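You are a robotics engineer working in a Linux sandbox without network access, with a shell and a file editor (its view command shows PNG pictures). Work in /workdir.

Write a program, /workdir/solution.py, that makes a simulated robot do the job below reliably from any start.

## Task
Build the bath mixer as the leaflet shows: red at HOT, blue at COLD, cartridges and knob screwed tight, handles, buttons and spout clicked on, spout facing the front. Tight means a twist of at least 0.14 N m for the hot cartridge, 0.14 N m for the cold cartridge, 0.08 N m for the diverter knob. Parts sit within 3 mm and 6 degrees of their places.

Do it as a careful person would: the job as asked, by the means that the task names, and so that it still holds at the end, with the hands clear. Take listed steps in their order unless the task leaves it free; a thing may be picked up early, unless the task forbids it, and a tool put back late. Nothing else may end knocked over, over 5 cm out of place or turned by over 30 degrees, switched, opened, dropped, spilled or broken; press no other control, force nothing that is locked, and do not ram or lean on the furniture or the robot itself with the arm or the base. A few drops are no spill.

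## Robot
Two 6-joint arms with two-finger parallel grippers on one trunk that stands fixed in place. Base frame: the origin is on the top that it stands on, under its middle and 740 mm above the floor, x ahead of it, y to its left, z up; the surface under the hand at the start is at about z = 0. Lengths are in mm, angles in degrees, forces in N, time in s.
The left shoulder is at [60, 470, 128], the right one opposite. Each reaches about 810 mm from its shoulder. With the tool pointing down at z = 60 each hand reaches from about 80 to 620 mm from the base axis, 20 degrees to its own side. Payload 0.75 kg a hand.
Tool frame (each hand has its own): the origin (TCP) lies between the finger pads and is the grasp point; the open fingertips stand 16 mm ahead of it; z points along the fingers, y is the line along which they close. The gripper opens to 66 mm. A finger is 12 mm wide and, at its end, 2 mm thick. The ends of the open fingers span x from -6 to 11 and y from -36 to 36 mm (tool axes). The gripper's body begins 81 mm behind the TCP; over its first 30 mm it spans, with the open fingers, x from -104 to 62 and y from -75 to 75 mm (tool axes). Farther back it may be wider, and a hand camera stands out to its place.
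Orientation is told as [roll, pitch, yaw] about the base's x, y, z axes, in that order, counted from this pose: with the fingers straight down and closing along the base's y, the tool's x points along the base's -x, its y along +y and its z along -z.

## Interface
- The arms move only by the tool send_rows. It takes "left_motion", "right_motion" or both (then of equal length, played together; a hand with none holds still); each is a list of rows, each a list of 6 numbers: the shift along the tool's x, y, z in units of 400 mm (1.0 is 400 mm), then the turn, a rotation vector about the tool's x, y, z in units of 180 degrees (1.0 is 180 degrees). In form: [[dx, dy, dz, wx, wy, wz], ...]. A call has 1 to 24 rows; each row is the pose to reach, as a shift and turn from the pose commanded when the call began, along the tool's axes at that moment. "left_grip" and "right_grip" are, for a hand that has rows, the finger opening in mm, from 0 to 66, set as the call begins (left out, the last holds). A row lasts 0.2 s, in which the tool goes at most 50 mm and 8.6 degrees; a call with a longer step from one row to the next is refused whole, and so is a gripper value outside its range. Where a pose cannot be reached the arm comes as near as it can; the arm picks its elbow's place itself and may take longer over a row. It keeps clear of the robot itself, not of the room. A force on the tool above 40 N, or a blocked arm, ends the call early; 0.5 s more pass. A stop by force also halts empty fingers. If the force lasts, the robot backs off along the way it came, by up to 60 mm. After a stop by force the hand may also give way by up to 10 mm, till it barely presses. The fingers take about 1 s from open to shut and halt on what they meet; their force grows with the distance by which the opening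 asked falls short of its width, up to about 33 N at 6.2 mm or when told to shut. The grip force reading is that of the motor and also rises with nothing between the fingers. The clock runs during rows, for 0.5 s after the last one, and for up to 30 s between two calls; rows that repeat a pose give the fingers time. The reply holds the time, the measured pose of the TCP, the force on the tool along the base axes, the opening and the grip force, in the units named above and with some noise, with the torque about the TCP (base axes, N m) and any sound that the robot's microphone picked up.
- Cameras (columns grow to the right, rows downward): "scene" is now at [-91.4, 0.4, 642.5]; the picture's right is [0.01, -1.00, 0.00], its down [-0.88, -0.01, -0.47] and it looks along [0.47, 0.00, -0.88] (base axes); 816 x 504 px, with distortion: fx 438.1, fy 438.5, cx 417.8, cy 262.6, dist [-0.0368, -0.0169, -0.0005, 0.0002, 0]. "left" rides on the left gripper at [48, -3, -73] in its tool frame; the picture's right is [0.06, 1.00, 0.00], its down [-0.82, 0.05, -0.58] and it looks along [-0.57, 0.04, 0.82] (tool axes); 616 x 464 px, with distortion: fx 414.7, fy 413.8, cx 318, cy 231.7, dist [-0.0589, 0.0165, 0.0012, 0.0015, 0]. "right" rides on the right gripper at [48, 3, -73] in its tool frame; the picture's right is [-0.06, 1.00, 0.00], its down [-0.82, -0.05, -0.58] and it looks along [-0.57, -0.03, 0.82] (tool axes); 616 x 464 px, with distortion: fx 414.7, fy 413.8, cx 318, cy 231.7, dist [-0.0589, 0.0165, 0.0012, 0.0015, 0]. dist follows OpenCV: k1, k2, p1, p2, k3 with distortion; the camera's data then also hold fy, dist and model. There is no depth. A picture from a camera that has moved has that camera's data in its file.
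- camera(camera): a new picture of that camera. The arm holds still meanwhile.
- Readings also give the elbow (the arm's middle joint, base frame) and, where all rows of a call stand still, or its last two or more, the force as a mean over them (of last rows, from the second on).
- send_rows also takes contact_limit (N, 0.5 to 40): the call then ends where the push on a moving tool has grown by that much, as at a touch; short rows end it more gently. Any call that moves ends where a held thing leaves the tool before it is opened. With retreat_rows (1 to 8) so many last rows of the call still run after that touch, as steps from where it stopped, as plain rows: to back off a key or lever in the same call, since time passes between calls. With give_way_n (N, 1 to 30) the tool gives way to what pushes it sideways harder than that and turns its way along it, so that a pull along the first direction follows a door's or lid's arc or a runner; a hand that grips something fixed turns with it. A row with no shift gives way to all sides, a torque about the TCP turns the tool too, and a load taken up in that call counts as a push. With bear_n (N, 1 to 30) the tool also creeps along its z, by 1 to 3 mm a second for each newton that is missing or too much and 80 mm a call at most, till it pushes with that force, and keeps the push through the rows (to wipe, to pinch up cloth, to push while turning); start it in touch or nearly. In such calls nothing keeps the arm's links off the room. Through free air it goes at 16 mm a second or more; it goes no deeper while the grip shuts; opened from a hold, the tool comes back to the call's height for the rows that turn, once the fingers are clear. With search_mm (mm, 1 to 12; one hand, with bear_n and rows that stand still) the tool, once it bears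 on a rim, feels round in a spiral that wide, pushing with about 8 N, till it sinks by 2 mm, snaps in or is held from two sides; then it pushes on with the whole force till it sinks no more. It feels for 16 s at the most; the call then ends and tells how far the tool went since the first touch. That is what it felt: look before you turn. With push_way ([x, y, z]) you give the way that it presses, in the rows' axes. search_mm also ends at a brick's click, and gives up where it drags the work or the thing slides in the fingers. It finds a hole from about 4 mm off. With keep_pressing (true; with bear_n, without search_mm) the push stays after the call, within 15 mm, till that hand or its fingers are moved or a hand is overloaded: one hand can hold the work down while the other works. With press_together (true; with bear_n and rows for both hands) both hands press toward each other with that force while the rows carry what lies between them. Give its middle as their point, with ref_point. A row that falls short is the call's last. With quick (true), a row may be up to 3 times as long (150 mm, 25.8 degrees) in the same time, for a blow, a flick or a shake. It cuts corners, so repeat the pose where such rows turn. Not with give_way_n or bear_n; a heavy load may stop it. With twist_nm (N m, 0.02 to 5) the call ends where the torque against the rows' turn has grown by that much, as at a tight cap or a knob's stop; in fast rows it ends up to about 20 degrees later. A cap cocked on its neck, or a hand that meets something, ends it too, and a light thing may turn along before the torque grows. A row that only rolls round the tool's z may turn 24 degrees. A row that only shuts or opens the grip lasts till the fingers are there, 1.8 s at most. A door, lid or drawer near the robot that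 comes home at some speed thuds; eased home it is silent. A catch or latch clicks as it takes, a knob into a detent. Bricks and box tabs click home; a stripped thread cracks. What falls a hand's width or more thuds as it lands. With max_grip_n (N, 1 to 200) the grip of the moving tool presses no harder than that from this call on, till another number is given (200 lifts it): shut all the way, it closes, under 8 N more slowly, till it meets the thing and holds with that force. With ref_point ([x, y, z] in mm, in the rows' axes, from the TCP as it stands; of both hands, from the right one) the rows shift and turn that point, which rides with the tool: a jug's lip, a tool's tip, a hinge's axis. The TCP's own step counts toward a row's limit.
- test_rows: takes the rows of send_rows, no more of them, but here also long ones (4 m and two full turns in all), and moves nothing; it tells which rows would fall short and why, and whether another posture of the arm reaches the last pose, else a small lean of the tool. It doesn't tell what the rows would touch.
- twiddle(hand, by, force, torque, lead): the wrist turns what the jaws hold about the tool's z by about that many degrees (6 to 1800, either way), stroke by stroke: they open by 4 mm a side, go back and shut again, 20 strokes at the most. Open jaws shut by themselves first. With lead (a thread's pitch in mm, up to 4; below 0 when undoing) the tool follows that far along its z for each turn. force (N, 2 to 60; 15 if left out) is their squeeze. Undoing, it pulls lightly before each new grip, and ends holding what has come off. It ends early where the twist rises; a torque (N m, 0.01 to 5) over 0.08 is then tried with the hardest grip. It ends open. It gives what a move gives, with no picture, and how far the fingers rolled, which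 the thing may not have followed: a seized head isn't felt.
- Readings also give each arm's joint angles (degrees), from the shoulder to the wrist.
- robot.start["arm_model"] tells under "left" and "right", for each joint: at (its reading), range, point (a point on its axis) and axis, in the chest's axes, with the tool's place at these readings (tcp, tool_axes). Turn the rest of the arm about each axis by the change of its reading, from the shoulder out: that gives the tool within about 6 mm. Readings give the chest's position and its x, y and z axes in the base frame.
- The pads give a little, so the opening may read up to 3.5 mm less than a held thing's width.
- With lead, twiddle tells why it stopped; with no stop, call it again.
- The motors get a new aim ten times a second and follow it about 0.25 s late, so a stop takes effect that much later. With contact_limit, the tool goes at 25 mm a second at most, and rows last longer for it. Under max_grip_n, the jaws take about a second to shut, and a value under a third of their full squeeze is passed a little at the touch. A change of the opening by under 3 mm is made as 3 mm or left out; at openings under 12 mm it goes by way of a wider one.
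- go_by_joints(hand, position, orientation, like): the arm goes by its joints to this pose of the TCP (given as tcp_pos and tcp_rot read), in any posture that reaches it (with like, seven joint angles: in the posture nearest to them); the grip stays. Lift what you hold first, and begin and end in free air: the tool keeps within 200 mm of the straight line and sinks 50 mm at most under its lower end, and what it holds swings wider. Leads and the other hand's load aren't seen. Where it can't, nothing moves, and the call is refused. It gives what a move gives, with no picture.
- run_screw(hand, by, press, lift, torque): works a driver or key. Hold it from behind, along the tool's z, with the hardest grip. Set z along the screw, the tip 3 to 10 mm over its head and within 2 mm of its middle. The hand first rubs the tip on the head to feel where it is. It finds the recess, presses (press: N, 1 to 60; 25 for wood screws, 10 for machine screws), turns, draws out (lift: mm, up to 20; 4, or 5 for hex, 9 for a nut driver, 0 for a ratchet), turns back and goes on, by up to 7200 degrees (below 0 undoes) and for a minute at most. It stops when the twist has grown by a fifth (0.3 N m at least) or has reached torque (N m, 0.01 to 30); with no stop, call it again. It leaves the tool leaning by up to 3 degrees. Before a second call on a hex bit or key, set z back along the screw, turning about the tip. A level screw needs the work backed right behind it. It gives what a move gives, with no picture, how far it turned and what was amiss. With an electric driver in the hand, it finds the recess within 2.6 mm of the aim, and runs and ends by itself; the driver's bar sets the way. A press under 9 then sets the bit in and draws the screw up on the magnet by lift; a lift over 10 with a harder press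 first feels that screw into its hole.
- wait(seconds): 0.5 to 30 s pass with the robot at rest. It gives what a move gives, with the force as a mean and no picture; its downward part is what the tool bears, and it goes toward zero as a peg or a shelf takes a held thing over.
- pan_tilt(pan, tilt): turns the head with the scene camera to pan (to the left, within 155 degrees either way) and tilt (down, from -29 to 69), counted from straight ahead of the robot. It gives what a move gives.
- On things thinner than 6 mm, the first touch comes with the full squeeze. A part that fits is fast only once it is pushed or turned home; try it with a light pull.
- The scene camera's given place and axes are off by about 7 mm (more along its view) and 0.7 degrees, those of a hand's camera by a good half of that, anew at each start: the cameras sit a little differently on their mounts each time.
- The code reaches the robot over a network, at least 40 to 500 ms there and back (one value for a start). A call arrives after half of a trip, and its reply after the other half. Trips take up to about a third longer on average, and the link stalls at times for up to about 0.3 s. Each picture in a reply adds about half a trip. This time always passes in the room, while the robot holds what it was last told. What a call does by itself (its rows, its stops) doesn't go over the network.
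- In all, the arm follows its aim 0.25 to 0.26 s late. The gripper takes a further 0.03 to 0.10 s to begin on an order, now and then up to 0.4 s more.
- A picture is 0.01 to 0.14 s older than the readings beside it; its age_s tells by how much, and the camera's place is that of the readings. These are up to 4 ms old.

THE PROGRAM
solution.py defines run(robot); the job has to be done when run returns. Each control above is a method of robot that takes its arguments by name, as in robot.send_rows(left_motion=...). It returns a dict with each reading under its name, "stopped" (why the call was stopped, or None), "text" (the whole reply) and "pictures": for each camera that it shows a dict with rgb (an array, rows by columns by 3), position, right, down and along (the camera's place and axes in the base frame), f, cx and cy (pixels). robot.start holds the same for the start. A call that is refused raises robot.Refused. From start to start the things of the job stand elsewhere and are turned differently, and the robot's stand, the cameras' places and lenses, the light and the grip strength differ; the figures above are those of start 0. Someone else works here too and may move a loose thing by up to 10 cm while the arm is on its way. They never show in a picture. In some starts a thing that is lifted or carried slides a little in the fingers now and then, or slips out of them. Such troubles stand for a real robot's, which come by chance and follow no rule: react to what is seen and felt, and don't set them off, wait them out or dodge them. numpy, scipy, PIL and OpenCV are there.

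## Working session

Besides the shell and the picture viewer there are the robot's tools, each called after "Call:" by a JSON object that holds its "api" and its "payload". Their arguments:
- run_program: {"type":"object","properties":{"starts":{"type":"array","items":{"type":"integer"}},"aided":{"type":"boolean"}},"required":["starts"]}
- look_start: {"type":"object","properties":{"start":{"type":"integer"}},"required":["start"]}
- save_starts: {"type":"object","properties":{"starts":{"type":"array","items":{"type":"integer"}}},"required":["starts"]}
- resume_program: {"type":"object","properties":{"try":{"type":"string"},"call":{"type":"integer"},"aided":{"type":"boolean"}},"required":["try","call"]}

Start 0 reads:
time_s: 0.0
left_tcp_pos: [327.0, 132.3, 259.4]
left_tcp_rot: [0.6, 0.6, -0.3]
left_wrist_force: [-0.2, 0.3, -0.2]
left_moment: [-0.05, -0.03, -0.01]
left_finger_gap: 66.0
left_gripper_force: 0.1
left_joint angles: [51.6, 15.9, 0.0, 62.8, 0.1, 102.2, 51.3]
left_elbow: [146.2, 361.0, 399.9]
right_tcp_pos: [280.2, -67.0, 259.0]
right_tcp_rot: [-0.9, 0.7, 0.3]
right_wrist_force: [-0.2, -0.1, -0.5]
right_moment: [0.0, 0.0, -0.01]
right_finger_gap: 66.0
right_gripper_force: 0.1
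right_joint angles: [61.3, 23.4, 0.0, 51.3, 0.2, 106.4, 61.0]
right_elbow: [142.8, -317.8, 380.1]
chest position: [-0.2, -0.1, 128.0]
chest axes: [[1.0, 0.0, 0.0], [0.0, 1.0, 0.0], [0.0, 0.0, 1.0]]
head pan, tilt: [0.3, 61.7]
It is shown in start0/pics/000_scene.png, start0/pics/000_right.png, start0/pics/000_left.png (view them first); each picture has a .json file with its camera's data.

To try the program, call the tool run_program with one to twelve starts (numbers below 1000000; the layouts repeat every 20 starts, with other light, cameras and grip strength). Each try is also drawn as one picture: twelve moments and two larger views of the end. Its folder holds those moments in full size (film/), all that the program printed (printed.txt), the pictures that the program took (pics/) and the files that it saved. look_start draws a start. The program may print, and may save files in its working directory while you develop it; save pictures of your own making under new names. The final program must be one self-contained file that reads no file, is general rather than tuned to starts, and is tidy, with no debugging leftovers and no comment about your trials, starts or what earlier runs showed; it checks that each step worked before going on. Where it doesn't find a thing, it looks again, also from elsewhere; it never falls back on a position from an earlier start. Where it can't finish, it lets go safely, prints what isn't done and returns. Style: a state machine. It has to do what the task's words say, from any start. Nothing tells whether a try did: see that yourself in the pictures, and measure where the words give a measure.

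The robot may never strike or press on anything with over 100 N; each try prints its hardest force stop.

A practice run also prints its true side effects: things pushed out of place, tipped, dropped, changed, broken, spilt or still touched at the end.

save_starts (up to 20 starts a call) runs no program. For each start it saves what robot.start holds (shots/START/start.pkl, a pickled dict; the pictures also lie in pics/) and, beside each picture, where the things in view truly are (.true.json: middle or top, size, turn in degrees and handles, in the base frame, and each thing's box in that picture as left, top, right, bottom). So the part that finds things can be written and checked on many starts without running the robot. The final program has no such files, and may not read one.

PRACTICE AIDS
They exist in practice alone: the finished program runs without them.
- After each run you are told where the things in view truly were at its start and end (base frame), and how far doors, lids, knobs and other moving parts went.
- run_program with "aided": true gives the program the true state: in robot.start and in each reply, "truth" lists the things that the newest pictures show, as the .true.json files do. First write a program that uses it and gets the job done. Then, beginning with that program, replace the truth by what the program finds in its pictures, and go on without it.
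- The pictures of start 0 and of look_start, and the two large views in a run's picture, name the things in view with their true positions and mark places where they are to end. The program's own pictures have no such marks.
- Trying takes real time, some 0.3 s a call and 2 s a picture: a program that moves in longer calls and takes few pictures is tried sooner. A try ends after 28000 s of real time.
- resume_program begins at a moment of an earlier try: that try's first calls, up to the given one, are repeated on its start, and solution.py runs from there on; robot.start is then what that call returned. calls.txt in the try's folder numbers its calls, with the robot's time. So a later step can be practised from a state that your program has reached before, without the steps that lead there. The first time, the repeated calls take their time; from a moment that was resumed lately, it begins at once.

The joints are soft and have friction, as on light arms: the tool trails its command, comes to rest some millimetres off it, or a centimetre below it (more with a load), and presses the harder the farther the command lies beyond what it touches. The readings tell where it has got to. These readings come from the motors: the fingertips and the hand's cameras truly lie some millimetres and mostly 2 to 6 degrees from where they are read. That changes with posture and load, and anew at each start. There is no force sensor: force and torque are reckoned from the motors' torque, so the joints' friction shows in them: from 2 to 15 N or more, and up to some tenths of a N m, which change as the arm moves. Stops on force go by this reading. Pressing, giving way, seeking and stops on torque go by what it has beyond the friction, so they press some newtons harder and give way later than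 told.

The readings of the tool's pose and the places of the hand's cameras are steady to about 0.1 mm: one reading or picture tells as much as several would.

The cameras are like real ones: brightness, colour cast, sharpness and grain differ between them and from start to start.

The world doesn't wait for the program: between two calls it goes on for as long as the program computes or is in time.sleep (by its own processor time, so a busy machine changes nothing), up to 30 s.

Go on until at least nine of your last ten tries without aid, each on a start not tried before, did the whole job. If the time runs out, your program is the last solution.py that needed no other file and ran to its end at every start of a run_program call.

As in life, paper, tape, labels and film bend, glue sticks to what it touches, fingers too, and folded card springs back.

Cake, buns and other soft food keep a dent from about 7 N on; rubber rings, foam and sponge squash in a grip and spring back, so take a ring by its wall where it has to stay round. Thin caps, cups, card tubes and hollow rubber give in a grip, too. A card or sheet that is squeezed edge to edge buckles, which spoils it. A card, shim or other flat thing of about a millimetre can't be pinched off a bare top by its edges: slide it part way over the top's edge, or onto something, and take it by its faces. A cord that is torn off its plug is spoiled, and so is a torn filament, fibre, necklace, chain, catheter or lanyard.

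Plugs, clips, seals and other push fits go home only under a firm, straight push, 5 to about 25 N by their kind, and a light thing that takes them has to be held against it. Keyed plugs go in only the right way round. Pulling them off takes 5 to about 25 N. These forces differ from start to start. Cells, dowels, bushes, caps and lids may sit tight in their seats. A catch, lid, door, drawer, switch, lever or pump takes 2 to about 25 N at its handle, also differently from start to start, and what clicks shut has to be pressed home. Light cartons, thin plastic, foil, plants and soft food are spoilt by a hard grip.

```bash
cd /workdir; ls -laR . | head -50; cat start0/pics/*.json; nproc; free -g; python3 -V; pip list 2>/dev/null
```

```text
.:
total 16
drwxr-xr-x  4 agent agent 4096 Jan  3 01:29 .
drwxr-xr-x 22 root  root  4096 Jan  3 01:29 ..
drwxr-xr-x  2 agent agent 4096 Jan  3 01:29 pics
drwxr-xr-x  3 agent agent 4096 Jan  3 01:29 start0

./pics:
total 8
drwxr-xr-x 2 agent agent 4096 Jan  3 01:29 .
drwxr-xr-x 4 agent agent 4096 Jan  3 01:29 ..

./start0:
total 12
drwxr-xr-x 3 agent agent 4096 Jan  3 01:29 .
drwxr-xr-x 4 agent agent 4096 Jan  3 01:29 ..
drwxr-xr-x 2 agent agent 4096 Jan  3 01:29 pics

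./start0/pics:
total 1420
drwxr-xr-x 2 agent agent   4096 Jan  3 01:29 .
drwxr-xr-x 3 agent agent   4096 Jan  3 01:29 ..
-rw-r--r-- 1 agent agent    272 Jan  1  1970 000_left.json
-rw-r--r-- 1 agent agent 402288 Jan  1  1970 000_left.png
-rw-r--r-- 1 agent agent    275 Jan  1  1970 000_right.json
-rw-r--r-- 1 agent agent 437781 Jan  1  1970 000_right.png
-rw-r--r-- 1 agent agent    270 Jan  1  1970 000_scene.json
-rw-r--r-- 1 agent agent 588346 Jan  1  1970 000_scene.png
{"position": [278.9, 129.0, 332.7], "right": [-0.0572, 0.9983, 0.0116], "down": [0.8223, 0.0406, 0.5676], "along": [0.5661, 0.042, -0.8232], "f": 414.7, "cx": 318.0, "cy": 231.7, "fy": 413.8, "dist": [-0.0589, 0.0165, 0.0012, 0.0015, 0], "model": "radial", "age_s": 0.041}{"position": [232.3, -63.8, 332.9], "right": [0.0522, 0.9985, -0.0166], "down": [0.8231, -0.0336, 0.5669], "along": [0.5655, -0.0433, -0.8236], "f": 414.7, "cx": 318.0, "cy": 231.7, "fy": 413.8, "dist": [-0.0589, 0.0165, 0.0012, 0.0015, 0], "model": "radial", "age_s": 0.027}{"position": [-91.4, 0.4, 642.5], "right": [0.0059, -1.0, 0.0], "down": [-0.8801, -0.0052, -0.4747], "along": [0.4747, 0.0028, -0.8802], "f": 438.1, "cx": 417.8, "cy": 262.6, "fy": 438.5, "dist": [-0.0368, -0.0169, -0.0005, 0.0002, 0], "model": "radial", "age_s": 0.025}2
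               total        used        free      shared  buff/cache   available
Mem:               3           0           3           0           0           3
Swap:              0           0           0
Python 3.13.15
```

View /workdir/start0/pics/000_scene.png

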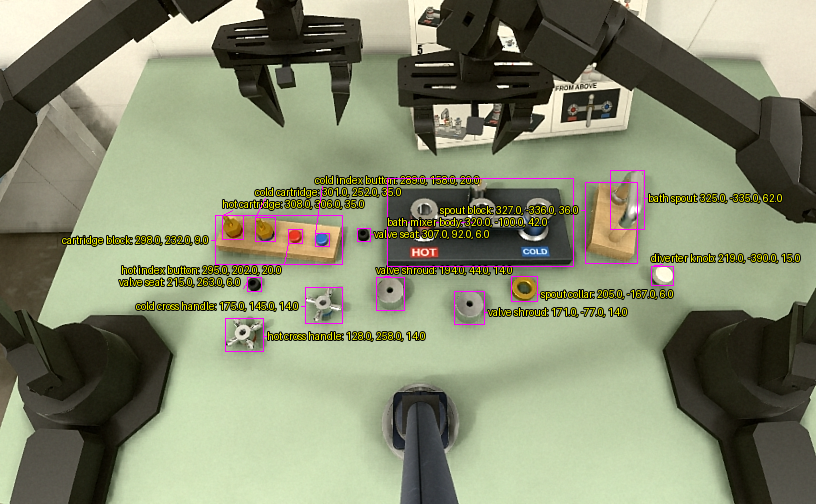

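View /workdir/start0/pics/000_right.png

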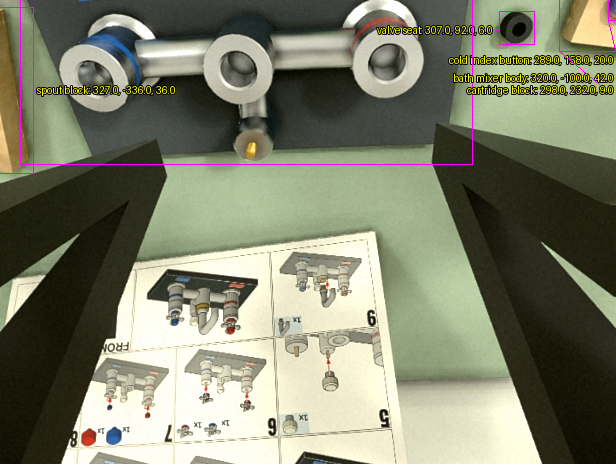

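View /workdir/start0/pics/000_left.png

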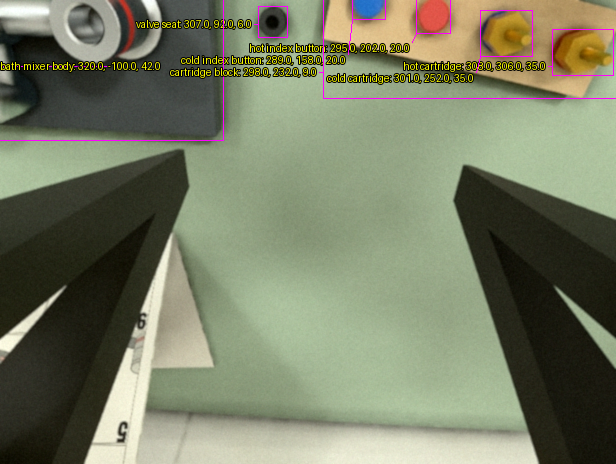

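Call:
{"api": "save_starts", "payload": {"starts": [0,1,2,3,4,5,6,7,8,9,10,11,12,13,14,15,16,17,18,19]}}

```text
shots/0: start.pkl, pics/000_scene.true.json, pics/000_right.true.json, pics/000_left.true.json
shots/1: start.pkl, pics/000_scene.true.json, pics/000_right.true.json, pics/000_left.true.json
shots/2: start.pkl, pics/000_scene.true.json, pics/000_right.true.json, pics/000_left.true.json
shots/3: start.pkl, pics/000_scene.true.json, pics/000_right.true.json, pics/000_left.true.json
shots/4: start.pkl, pics/000_scene.true.json, pics/000_right.true.json, pics/000_left.true.json
shots/5: start.pkl, pics/000_scene.true.json, pics/000_right.true.json, pics/000_left.true.json
shots/6: start.pkl, pics/000_scene.true.json, pics/000_right.true.json, pics/000_left.true.json
shots/7: start.pkl, pics/000_scene.true.json, pics/000_right.true.json, pics/000_left.true.json
shots/8: start.pkl, pics/000_scene.true.json, pics/000_right.true.json, pics/000_left.true.json
shots/9: start.pkl, pics/000_scene.true.json, pics/000_right.true.json, pics/000_left.true.json
shots/10: start.pkl, pics/000_scene.true.json, pics/000_right.true.json, pics/000_left.true.json
shots/11: start.pkl, pics/000_scene.true.json, pics/000_right.true.json, pics/000_left.true.json
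shots/12: start.pkl, pics/000_scene.true.json, pics/000_right.true.json, pics/000_left.true.json
shots/13: start.pkl, pics/000_scene.true.json, pics/000_right.true.json, pics/000_left.true.json
shots/14: start.pkl, pics/000_scene.true.json, pics/000_right.true.json, pics/000_left.true.json
shots/15: start.pkl, pics/000_scene.true.json, pics/000_right.true.json, pics/000_left.true.json
shots/16: start.pkl, pics/000_scene.true.json, pics/000_right.true.json, pics/000_left.true.json
shots/17: start.pkl, pics/000_scene.true.json, pics/000_right.true.json, pics/000_left.true.json
shots/18: start.pkl, pics/000_scene.true.json, pics/000_right.true.json, pics/000_left.true.json
shots/19: start.pkl, pics/000_scene.true.json, pics/000_right.true.json, pics/000_left.true.json
```

Call:
{"api": "look_start", "payload": {"start": 1}}

```text
time_s: 0.0
left_tcp_pos: [293.6, 196.8, 262.9]
left_tcp_rot: [0.7, 0.6, -0.2]
left_wrist_force: [-0.4, -0.4, 0.2]
left_moment: [-0.04, -0.04, 0.01]
left_finger_gap: 65.9
left_gripper_force: 0.0
left_joint angles: [49.5, 1.0, 0.0, 82.2, 0.0, 97.7, 49.3]
left_elbow: [102.1, 421.0, 426.9]
right_tcp_pos: [340.5, -89.8, 224.7]
right_tcp_rot: [-0.7, 0.5, 0.3]
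right_wrist_force: [0.1, 0.1, 0.2]
right_moment: [-0.06, 0.03, -0.01]
right_finger_gap: 65.9
right_gripper_force: 0.2
right_joint angles: [53.6, 24.8, 0.0, 55.8, 0.0, 100.3, 53.3]
right_elbow: [167.0, -325.1, 374.9]
chest position: [0.1, -0.1, 127.9]
chest axes: [[1.0, 0.0, 0.0], [0.0, 1.0, 0.0], [0.0, 0.0, 1.0]]
head pan, tilt: [-6.0, 62.5]
pictures: runs/002_start1/pics/000_scene.png, runs/002_start1/pics/000_right.png, runs/002_start1/pics/000_left.png
```

View /workdir/runs/002_start1/pics/000_scene.png

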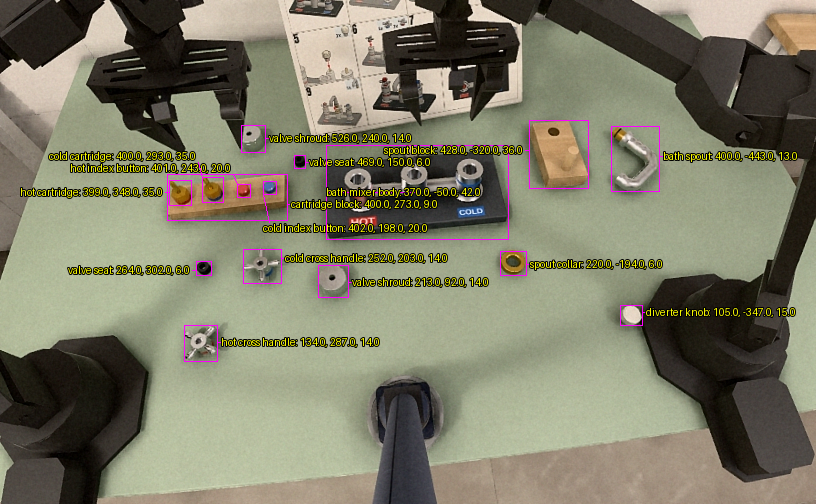

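```bash
cd /workdir; python3 -c "
import cv2,numpy as np,sys
print(cv2.__version__, np.__version__)
import scipy; print(scipy.__version__)
for k in range(5):
    ims=[cv2.imread(f'shots/{i}/pics/000_scene.png') for i in range(4*k,4*k+4)]
    for j,im in enumerate(ims): cv2.putText(im,str(4*k+j),(10,30),0,1,(0,0,255),2)
    cv2.imwrite(f'pics/m{k}.png',np.vstack([np.hstack(ims[:2]),np.hstack(ims[2:])]))
"
python3 - <<'E'
import json,collections
D=collections.defaultdict(list)
for i in range(20):
    for t in json.load(open(f'/workdir/shots/{i}/pics/000_scene.true.json'))['things']:
        D[t['name']].append((i,[int(c) for c in t['centre']],int(t['yaw']),t['tilt'],[int(c) for c in t['size']]))
for k,v in D.items():
    print(k,len(v))
    print('  ',' '.join(f"{i}:{c},{y}"+(f",T{t}" if t else '') for i,c,y,t,s in v).replace(', ',','))
    print('  ',set(tuple(x[4]) for x in v))
E
python3 -c "import importlib.metadata as m; print(sorted(d.metadata['Name'] for d in m.distributions()))"
```

```text
4.12.0 2.3.5
1.16.1
valve seat 40
   0:[215,263,6],162 0:[307,92,6],-126 1:[469,150,6],105 1:[264,302,6],-25 2:[124,332,6],-25 2:[374,395,6],118 3:[279,541,6],-140 3:[139,-9,6],147 4:[447,425,6],-85 4:[537,38,6],73 5:[216,538,6],-104 5:[170,149,6],-88 6:[306,327,6],-149 6:[148,172,6],-118 7:[552,124,6],-89 7:[527,36,6],-171 8:[247,3,6],74 8:[281,271,6],105 9:[297,255,6],154 9:[378,218,6],51 10:[297,469,6],129 10:[261,389,6],58 11:[381,367,6],-34 11:[190,-87,6],152 12:[129,184,6],-86 12:[499,115,6],-178 13:[227,246,6],-45 13:[425,92,6],-111 14:[396,396,6],55 14:[224,-14,6],-13 15:[395,140,6],-127 15:[506,244,6],-58 16:[260,210,6],-69 16:[493,5,6],166 17:[533,321,6],-142 17:[251,327,6],-123 18:[461,228,6],56 18:[190,284,6],122 19:[135,142,6],117 19:[543,77,6],113
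   {(20, 19, 12)}
valve shroud 40
   0:[194,44,14],112 0:[171,-77,14],25 1:[526,240,14],-83 1:[213,92,14],-138 2:[289,281,14],-143 2:[520,197,14],-69 3:[563,231,14],-9 3:[234,350,14],127 4:[212,1,14],176 4:[513,139,14],-95 5:[462,153,14],-114 5:[107,94,14],-59 6:[180,-134,14],84 6:[523,301,14],156 7:[309,417,14],33 7:[200,-248,14],-23 8:[479,416,14],-88 8:[498,215,14],-103 9:[500,35,14],21 9:[228,-88,14],-27 10:[170,33,14],-132 10:[499,13,14],67 11:[275,249,14],-118 11:[515,-68,14],-165 12:[272,388,14],173 12:[456,171,14],164 13:[444,236,14],11 13:[167,-115,14],-171 14:[196,72,14],-159 14:[235,-165,14],50 15:[216,233,14],100 15:[518,145,14],65 16:[391,429,14],127 16:[195,-27,14],178 17:[168,0,14],-147 17:[231,83,14],-112 18:[307,471,14],117 18:[518,456,14],-142 19:[499,230,14],117 19:[388,442,14],-19
   {(42, 42, 28)}
spout collar 20
   0:[205,-167,6],15 1:[220,-194,6],45 2:[228,-285,6],66 3:[185,-162,6],178 4:[251,-297,6],80 5:[313,-304,6],62 6:[179,-214,6],40 7:[229,-28,6],-65 8:[312,-412,6],-32 9:[498,-34,6],-61 10:[195,-80,6],-96 11:[196,-142,6],118 12:[142,-194,6],-121 13:[164,-334,6],10 14:[191,-76,6],-53 15:[307,-499,6],-151 16:[126,-222,6],45 17:[160,-325,6],-32 18:[214,-54,6],121 19:[217,59,6],-74
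   {(39, 39, 11)}
hot cartridge 20
   0:[308,306,35],-97 1:[399,348,35],-89 2:[406,298,35],-80 3:[397,417,35],-91 4:[428,342,35],-91 5:[371,486,35],-91 6:[351,253,35],-95 7:[409,269,35],-92 8:[382,371,35],-104 9:[473,309,35],-78 10:[509,414,35],-116 11:[420,265,35],-60 12:[364,318,35],-100 13:[350,308,35],-91 14:[409,325,35],-111 15:[396,361,35],-86 16:[349,322,35],-53 17:[347,311,35],-94 18:[342,379,35],-74 19:[403,348,35],-88
   {(27, 28, 58)}
hot cross handle 20
   0:[128,258,14],-54 1:[134,287,14],-127 2:[270,364,14],23 3:[303,245,14],-79 4:[149,175,14],-76 5:[288,329,14],-83 6:[190,275,14],-93 7:[304,229,14],-81 8:[163,341,14],-104 9:[237,376,14],46 10:[168,261,14],-128 11:[197,240,14],96 12:[174,336,14],-54 13:[159,299,14],4 14:[239,337,14],-55 15:[196,316,14],129 16:[158,269,14],-124 17:[170,256,14],-87 18:[202,356,14],-107 19:[252,345,14],-92
   {(58, 58, 27)}
hot index button 20
   0:[295,202,20],-97 1:[401,243,20],-89 2:[424,195,20],-80 3:[395,312,20],-91 4:[425,237,20],-91 5:[368,381,20],-91 6:[341,148,20],-95 7:[405,164,20],-92 8:[357,269,20],-104 9:[495,206,20],-78 10:[462,320,20],-116 11:[472,174,20],-60 12:[345,214,20],-100 13:[347,203,20],-91 14:[371,227,20],-111 15:[402,256,20],-86 16:[412,238,20],-53 17:[340,206,20],-94 18:[370,278,20],-74 19:[407,243,20],-88
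   {(21, 21, 17)}
cold cartridge 20
   0:[301,252,35],-97 1:[400,293,35],-89 2:[416,244,35],-80 3:[396,362,35],-91 4:[427,287,35],-91 5:[369,431,35],-91 6:[345,198,35],-95 7:[407,214,35],-92 8:[369,317,35],-104 9:[485,255,35],-78 10:[484,365,35],-116 11:[447,217,35],-60 12:[354,264,35],-100 13:[348,253,35],-91 14:[389,274,35],-111 15:[399,306,35],-86 16:[382,278,35],-53 17:[343,256,35],-94 18:[357,326,35],-74 19:[405,293,35],-88
   {(27, 28, 58)}
cold cross handle 20
   0:[175,145,14],-108 1:[252,203,14],-86 2:[145,209,14],94 3:[104,180,14],-84 4:[341,193,14],-77 5:[76,228,14],-110 6:[237,138,14],43 7:[141,64,14],108 8:[169,249,14],-94 9:[223,241,14],48 10:[348,296,14],-63 11:[315,134,14],-94 12:[199,138,14],-99 13:[185,96,14],-105 14:[215,156,14],-120 15:[155,104,14],-106 16:[200,65,14],-59 17:[250,205,14],-91 18:[123,192,14],-117 19:[256,191,14],-119
   {(58, 58, 27)}
cold index button 20
   0:[289,158,20],-97 1:[402,198,20],-89 2:[432,151,20],-80 3:[394,267,20],-91 4:[424,192,20],-91 5:[367,336,20],-91 6:[337,104,20],-95 7:[403,119,20],-92 8:[347,225,20],-104 9:[504,162,20],-78 10:[442,279,20],-116 11:[495,135,20],-60 12:[337,170,20],-100 13:[346,158,20],-91 14:[354,186,20],-111 15:[405,211,20],-86 16:[440,202,20],-53 17:[337,161,20],-94 18:[382,234,20],-74 19:[409,198,20],-88
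   {(21, 21, 17)}
bath spout 20
   0:[325,-335,62],-108 1:[400,-443,13],38,T93 2:[352,-316,62],-118 3:[331,-281,62],-79 4:[431,-335,62],-77 5:[448,-222,13],94,T93 6:[390,-349,62],-97 7:[458,-449,13],48,T93 8:[377,-257,62],-72 9:[439,-331,62],-88 10:[419,-311,62],-119 11:[480,-428,62],-90 12:[412,-338,62],-126 13:[352,-318,62],-98 14:[486,-286,62],-80 15:[469,-298,62],-108 16:[455,-330,62],-79 17:[494,-343,62],-92 18:[386,-285,62],-123 19:[437,-344,62],-101
   {(30, 114, 113)}
diverter knob 20
   0:[219,-390,15],-146 1:[105,-347,15],-180 2:[145,-319,15],-131 3:[85,-318,15],81 4:[346,-450,15],1 5:[164,-221,15],95 6:[121,-313,15],-113 7:[331,-316,15],-154 8:[193,-279,15],50 9:[116,-287,15],55 10:[155,-161,15],72 11:[364,-429,15],-71 12:[132,-337,15],4 13:[236,-279,15],-111 14:[172,-389,15],-112 15:[322,-326,15],167 16:[285,-412,15],48 17:[328,-253,15],-92 18:[145,-342,15],-128 19:[241,-427,15],-173
   {(28, 28, 29)}
bath mixer body 17
   0:[320,-100,42],-90 1:[370,-50,42],-90 2:[370,-50,42],-90 4:[370,-50,42],-90 5:[320,50,42],-90 6:[320,-100,42],-90 7:[370,-100,42],-90 8:[370,0,42],-90 9:[370,-50,42],-90 11:[370,-150,42],-90 12:[370,-50,42],-90 13:[320,-50,42],-90 14:[370,-50,42],-90 15:[370,-50,42],-90 16:[370,-100,42],-90 17:[370,-50,42],-90 18:[370,0,42],-90
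   {(300, 145, 83)}
cartridge block 19
   0:[298,232,9],-97 1:[400,273,9],-89 2:[419,224,9],-80 3:[395,342,9],-91 4:[426,267,9],-91 5:[369,411,9],-91 6:[344,178,9],-95 7:[406,194,9],-92 8:[364,298,9],-104 9:[489,236,9],-78 10:[475,347,9],-116 11:[457,200,9],-60 12:[351,244,9],-100 14:[382,255,9],-111 15:[400,286,9],-86 16:[394,262,9],-53 17:[342,236,9],-94 18:[362,307,9],-74 19:[406,273,9],-88
   {(200, 60, 18)}
spout block 17
   0:[327,-336,36],-108 1:[428,-320,36],-90 2:[354,-317,36],-118 3:[333,-280,36],-79 4:[433,-334,36],-77 5:[403,-172,36],-69 7:[458,-376,36],-122 8:[379,-256,36],-72 10:[420,-312,36],-119 11:[482,-428,36],-90 12:[414,-339,36],-126 13:[354,-319,36],-98 14:[488,-286,36],-80 15:[471,-298,36],-108 16:[456,-329,36],-79 18:[388,-286,36],-123 19:[439,-344,36],-101
   {(70, 130, 72)}
mixer leaflet 5
   3:[545,-91,133],-84 6:[554,23,133],-89 9:[682,-8,133],-87 13:[560,-154,133],-86 17:[604,62,133],-94
   {(420, 193, 265)}
['PyOpenGL', 'absl-py', 'etils', 'fsspec', 'glfw', 'importlib_resources', 'mujoco', 'numpy', 'opencv-python-headless', 'pillow', 'scipy', 'typing_extensions', 'zipp']
```

View /workdir/pics/m0.png

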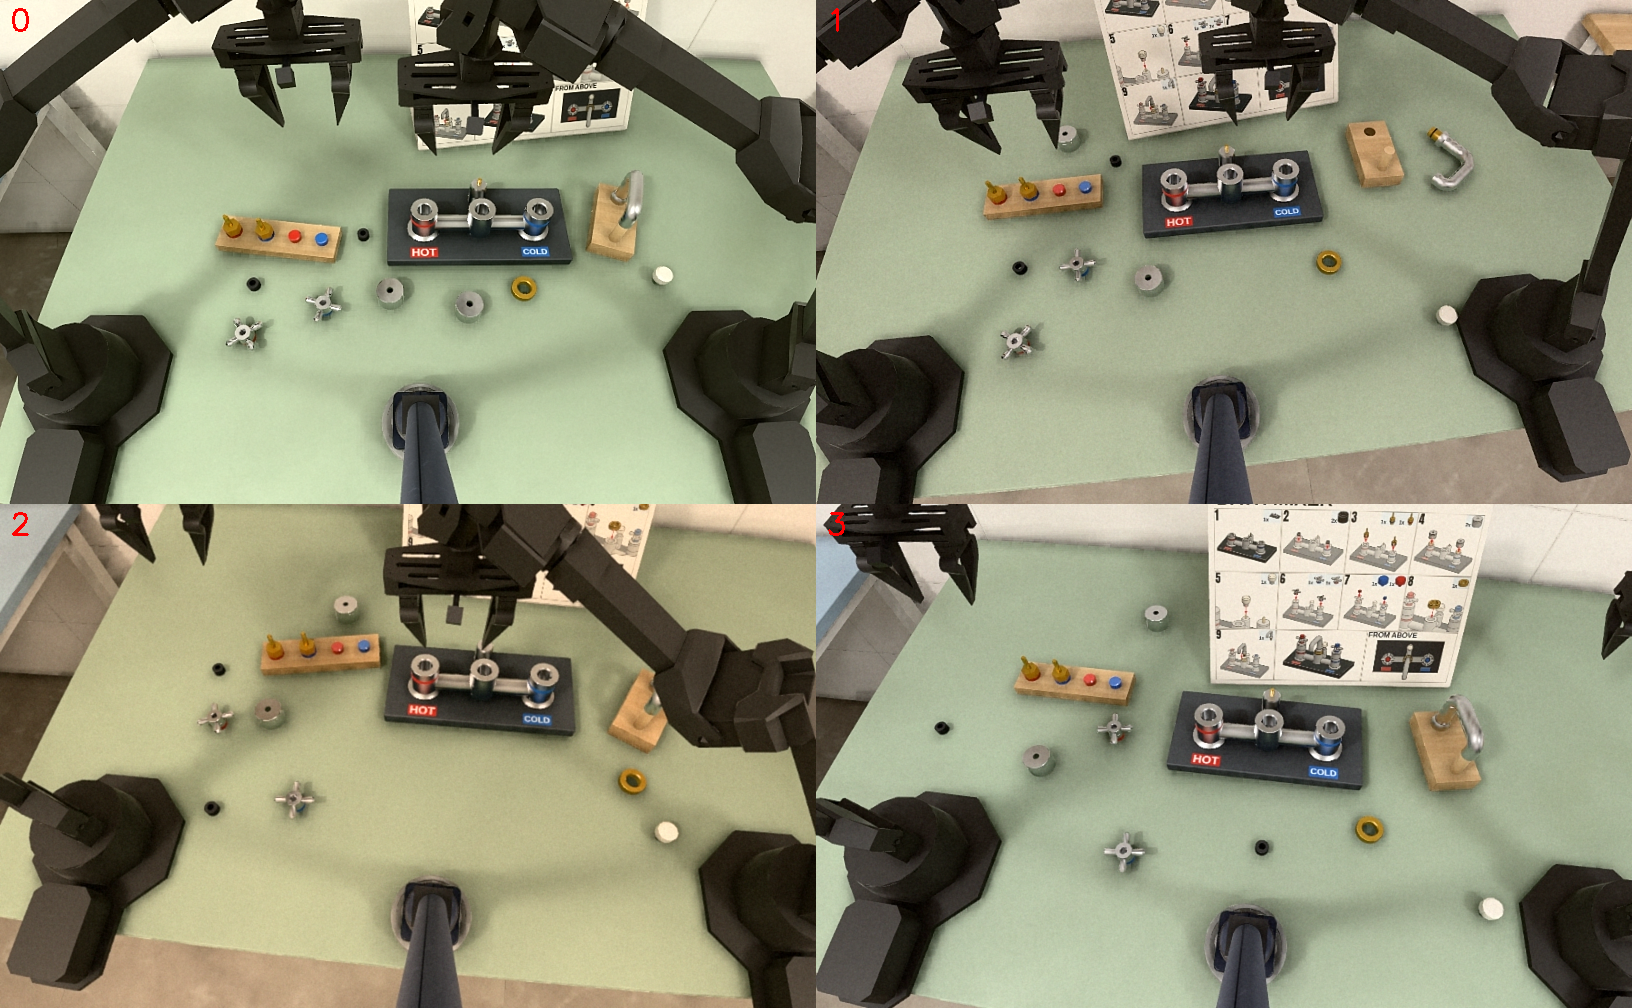

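View /workdir/pics/m1.png

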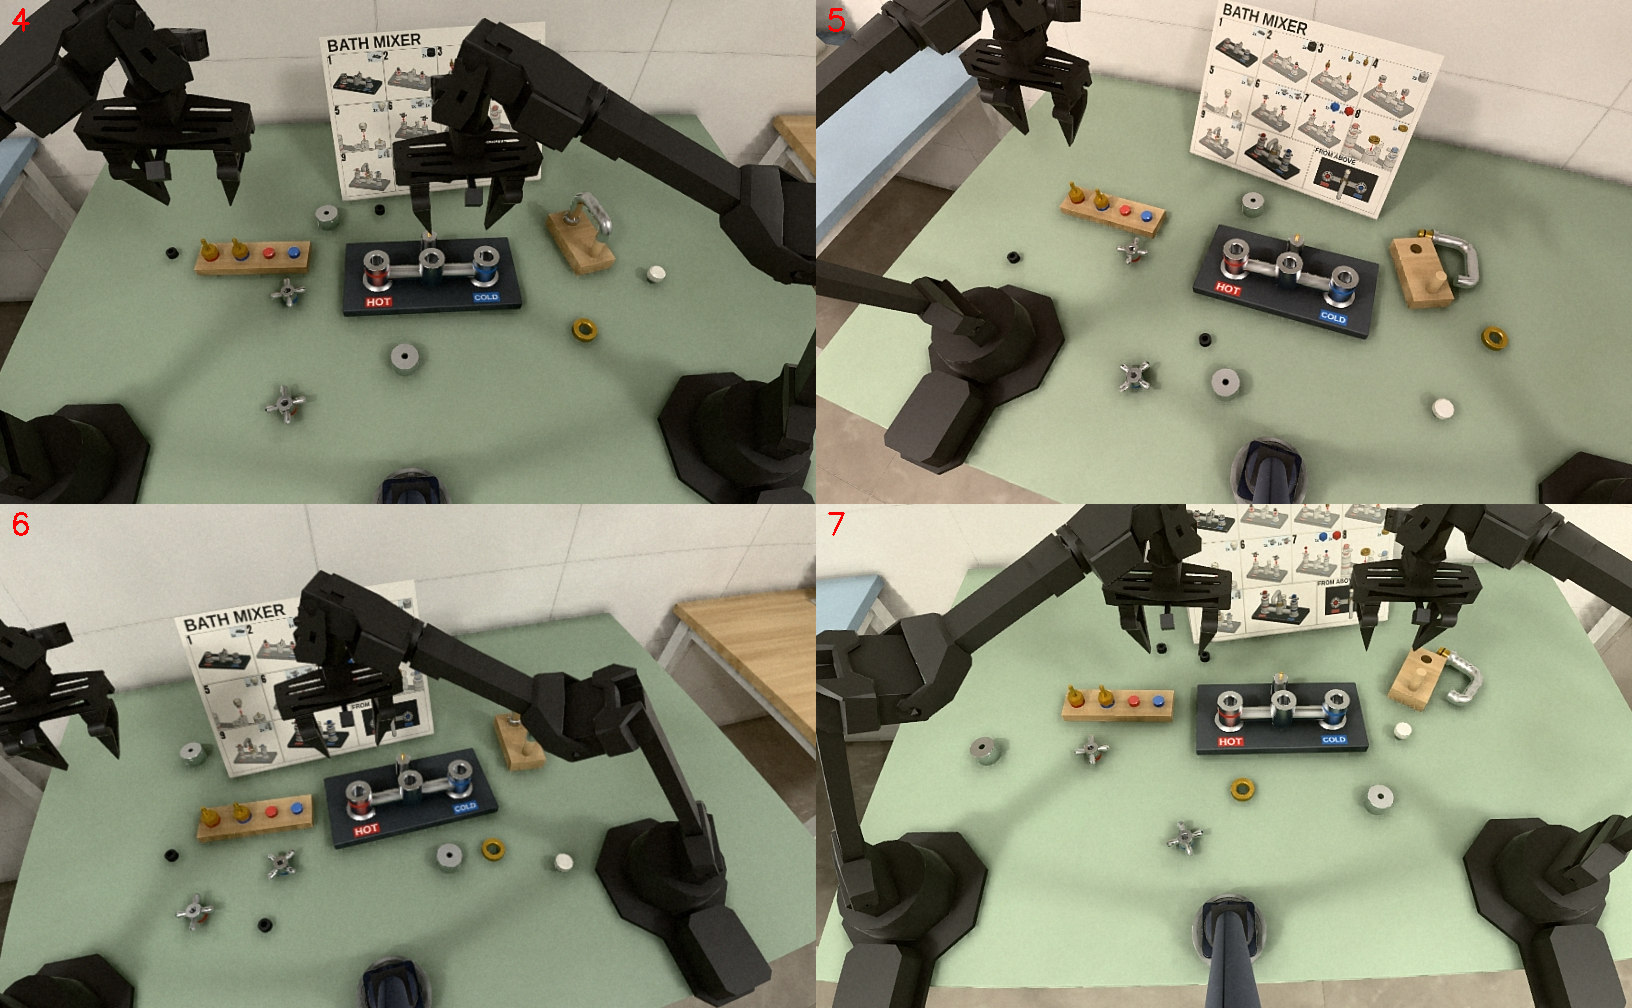

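```bash
cd /workdir; python3 -c "
import cv2,numpy as np,sys
ims=[cv2.resize(cv2.imread(f'shots/{i}/pics/000_scene.png'),None,fx=0.66,fy=0.66,interpolation=cv2.INTER_AREA) for i in range(8,20)]
for j,im in enumerate(ims): cv2.putText(im,str(8+j),(10,30),0,1,(0,0,255),2)
cv2.imwrite('pics/m2.png',np.vstack([np.hstack(ims[k:k+3]) for k in range(0,12,3)]))
"

```

```text
(no output)
```

View /workdir/pics/m2.png

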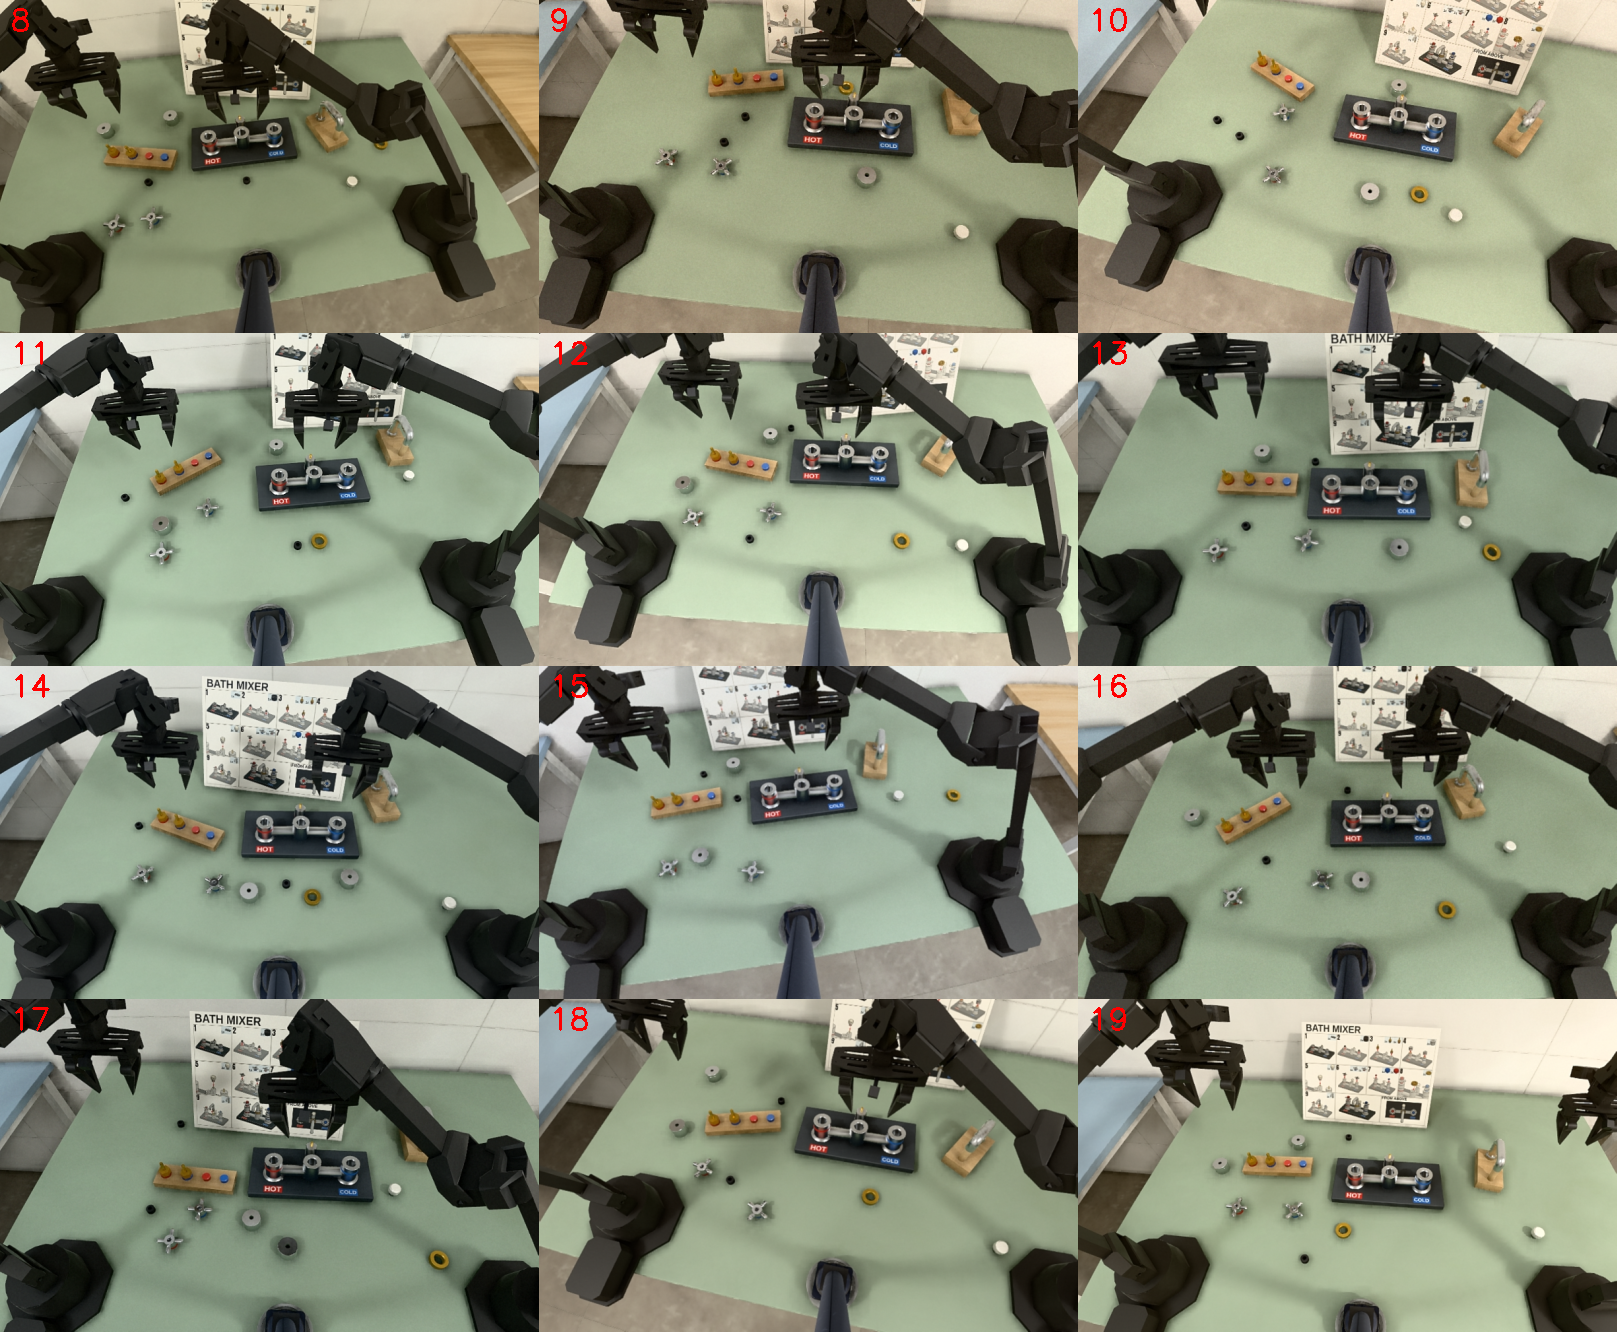

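```bash
mkdir -p /workdir/dev; cd /workdir; cat > solution.py <<'E'
import numpy as np, os, sys, time
from scipy.spatial.transform import Rotation as Rot
R0=np.diag([-1.,1,-1])
def rot(rpy): return Rot.from_euler('xyz',rpy,degrees=True).as_matrix()@R0
def run(robot):
    print(os.getcwd(), os.listdir('.'), os.path.exists('/workdir/dev'), sys.path)
    print([a for a in dir(robot) if not a.startswith('_')])
    st=robot.start
    print(st.keys())
    cmd={h:(np.array(st[h+'_tcp_pos']),rot(st[h+'_tcp_rot'])) for h in('left','right')}
    def move(h,p,rpy,grip=None):
        p0,Ra=cmd[h]; Rb=rot(rpy)
        d=Ra.T@(np.array(p)-p0); w=Rot.from_matrix(Ra.T@Rb).as_rotvec(degrees=True)
        n=int(max(1,np.linalg.norm(d)/30+1,np.linalg.norm(w)/8+1))
        rows=[list(np.r_[d*(i+1)/n/400,w*(i+1)/n/180]) for i in range(n)]
        kw={h+'_motion':rows}
        if grip is not None: kw[h+'_grip']=grip
        t=time.time()
        r=robot.send_rows(**kw)
        cmd[h]=(np.array(p,float),Rb)
        print('cmd',h,p,rpy,'->',r[h+'_tcp_pos'],r[h+'_tcp_rot'],r[h+'_wrist_force'],r['stopped'],list(r.get('pictures',{})),r['time_s'],round(time.time()-t,2))
        return r
    r=move('right',[330,-100,250],[0,-35,0])
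    print(r['text']); print({k:v for k,v in r.items() if k not in('pictures','text')})
    t=time.time();r=robot.camera(camera='right');print(time.time()-t)
    print(r['text']); print(r.keys())
    for y in (-200,-90,20):
        for x,z in ((420,240),(400,150)):
            move('right',[x,y,z],[0,-40,0])
            robot.camera(camera='right')
    move('right',[330,-300,250],[0,0,0])
    r=robot.pan_tilt(pan=-5,tilt=40); print(r['text'])
    robot.camera(camera='scene')
    print(robot.test_rows(right_motion=[[-1,0,0,0,0,0],[0,0,0,0,0,1]]))
E
```

```text
(no output)
```

Call:
{"api": "run_program", "payload": {"starts": [3], "aided": true}}

```text
start 3: the program ran to its end; ended at 18 s after 18 calls; force stops 0; side effects: none; picture: runs/003_start3/film.png
truly, at the start (base frame, mm): valve seat middle [279.0, 541.0, 6.0], turned -140.0 degrees; valve shroud middle [563.0, 231.0, 14.0], turned -9.0 degrees; valve seat middle [139.0, -9.0, 6.0], turned 147.0 degrees; valve shroud middle [234.0, 350.0, 14.0], turned 127.0 degrees; spout collar middle [185.0, -162.0, 6.0], turned 178.0 degrees; hot cartridge middle [397.0, 417.0, 35.0], turned -91.0 degrees; hot cross handle middle [303.0, 245.0, 14.0], turned -79.0 degrees; hot index button middle [395.0, 312.0, 20.0], turned -91.0 degrees; cold cartridge middle [396.0, 362.0, 35.0], turned -91.0 degrees; cold cross handle middle [104.0, 180.0, 14.0], turned -84.0 degrees; cold index button middle [394.0, 267.0, 20.0], turned -91.0 degrees; bath spout middle [331.0, -281.0, 62.0], turned -79.0 degrees; diverter knob middle [85.0, -318.0, 15.0], turned 81.0 degrees; spout block middle [333.0, -280.0, 36.0], turned -79.0 degrees; cartridge block middle [395.0, 342.0, 9.0], turned -91.0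 degrees; mixer leaflet middle [545.0, -91.0, 133.0], turned -84.0 degrees
truly, at the end (base frame, mm): valve seat middle [279.0, 541.0, 6.0], turned -140.0 degrees; valve shroud middle [563.0, 231.0, 14.0], turned -9.0 degrees; valve shroud middle [234.0, 350.0, 14.0], turned 127.0 degrees; spout collar middle [185.0, -162.0, 6.0], turned 178.0 degrees; hot cartridge middle [397.0, 417.0, 35.0], turned -91.0 degrees; hot cross handle middle [303.0, 245.0, 14.0], turned -79.0 degrees; hot index button middle [395.0, 312.0, 20.0], turned -91.0 degrees; cold cartridge middle [396.0, 362.0, 35.0], turned -91.0 degrees; cold index button middle [394.0, 267.0, 20.0], turned -91.0 degrees; bath spout middle [331.0, -281.0, 62.0], turned -79.0 degrees; spout block middle [333.0, -280.0, 36.0], turned -79.0 degrees; cartridge block middle [395.0, 342.0, 9.0], turned -91.0 degrees; mixer leaflet middle [545.0, -91.0, 133.0], turned -84.0 degrees; bath mixer body middle [320.0, 0.0, 42.0], turned -90.0 degrees
, 32.4]
right_elbow: [80.1, -457.1, 432.9]
chest position: [-0.1, 0.0, 128.1]
chest axes: [[1.0, 0.0, 0.0], [0.0, 1.0, 0.0], [0.0, 0.0, 1.0]]
head pan, tilt: [-5.0, 40.0]
{'stopped': None, 'text': 'right hand would fall short: row 1, 2 (row 1: the arm is stretched; short by 184.0 mm and 0.0 degrees; another posture of the arm reaches the last pose)', 'right hand would fall short': 'row 1, 2 (row 1: the arm is stretched; short by 184.0 mm and 0.0 degrees; another posture of the arm reaches the last pose)', 'truth': [{'name': 'valve seat', 'centre': [279.0, 541.0, 6.0], 'size': [20.0, 19.0, 12.0], 'yaw': -140.0, 'tilt': 0, 'foot_top_z': [0.0, 12.0]}, {'name': 'valve shroud', 'centre': [563.0, 231.0, 14.0], 'size': [42.0, 42.0, 28.0], 'yaw': -9.0, 'tilt': 0, 'foot_top_z':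 [0.0, 28.0]}, {'name': 'valve shroud', 'centre': [234.0, 350.0, 14.0], 'size': [42.0, 42.0, 28.0], 'yaw': 127.0, 'tilt': 0, 'foot_top_z': [0.0, 28.0]}, {'name': 'spout collar', 'centre': [185.0, -162.0, 6.0], 'size': [39.0, 39.0, 11.0], 'yaw': 178.0, 'tilt': 0, 'foot_top_z': [0.0, 11.0]}, {'name': 'hot cartridge', 'centre': [397.0, 417.0, 35.0], 'size': [27.0, 28.0, 58.0], 'yaw': -91.0, 'tilt': 0, 'foot_top_z': [6.0, 64.0]}, {'name': 'hot cross handle', 'centre': [303.0, 245.0, 14.0], 'size': [58.0, 58.0, 27.0], 'yaw': -79.0, 'tilt': 0, 'foot_top_z': [0.0, 27.0]}, {'name': 'hot index button', 'centre': [395.0, 312.0, 20.0], 'size': [21.0, 21.0, 17.0], 'yaw': -91.0, 'tilt': 0, 'foot_top_z': [11.0, 28.0]}, {'name': 'cold cartridge', 'centre': [396.0, 362.0, 35.0], 'size': [27.0, 28.0, 58.0], 'yaw': -91.0, 'tilt': 0, 'foot_top_z': [6.0, 64.0]}, {'name': 'cold index button', 'centre': [394.0, 267.0, 20.0], 'size': [21.0, 21.0, 17.0], 'yaw': -91.0, 'tilt': 0, 'foot_top_z': [11.0, 28.0]}, {'name': 'bath spout', 'centre': [331.0, -281.0, 62.0], 'size': [30.0, 114.0, 113.0], 'yaw': -79.0, 'tilt': 0, 'foot_top_z': [5.0, 118.0]}, {'name': 'spout block', 'centre': [333.0, -280.0, 36.0], 'size': [70.0, 130.0, 72.0], 'yaw': -79.0, 'tilt': 0, 'foot_top_z': [0.0, 73.0]}, {'name': 'cartridge block', 'centre': [395.0, 342.0, 9.0], 'size': [200.0, 60.0, 18.0], 'yaw': -91.0, 'tilt': 0, 'foot_top_z': [0.0, 18.0]}, {'name': 'mixer leaflet', 'centre': [545.0, -91.0, 133.0], 'size': [420.0, 193.0, 265.0], 'yaw': -84.0, 'tilt': 0, 'foot_top_z': [0.0, 265.0]}, {'name': 'bath mixer body', 'centre': [320.0, 0.0, 42.0], 'size': [300.0, 145.0, 83.0], 'yaw': -90.0, 'tilt': 0, 'foot_top_z': [0.0, 83.0]}], 'pictures': {}}
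```

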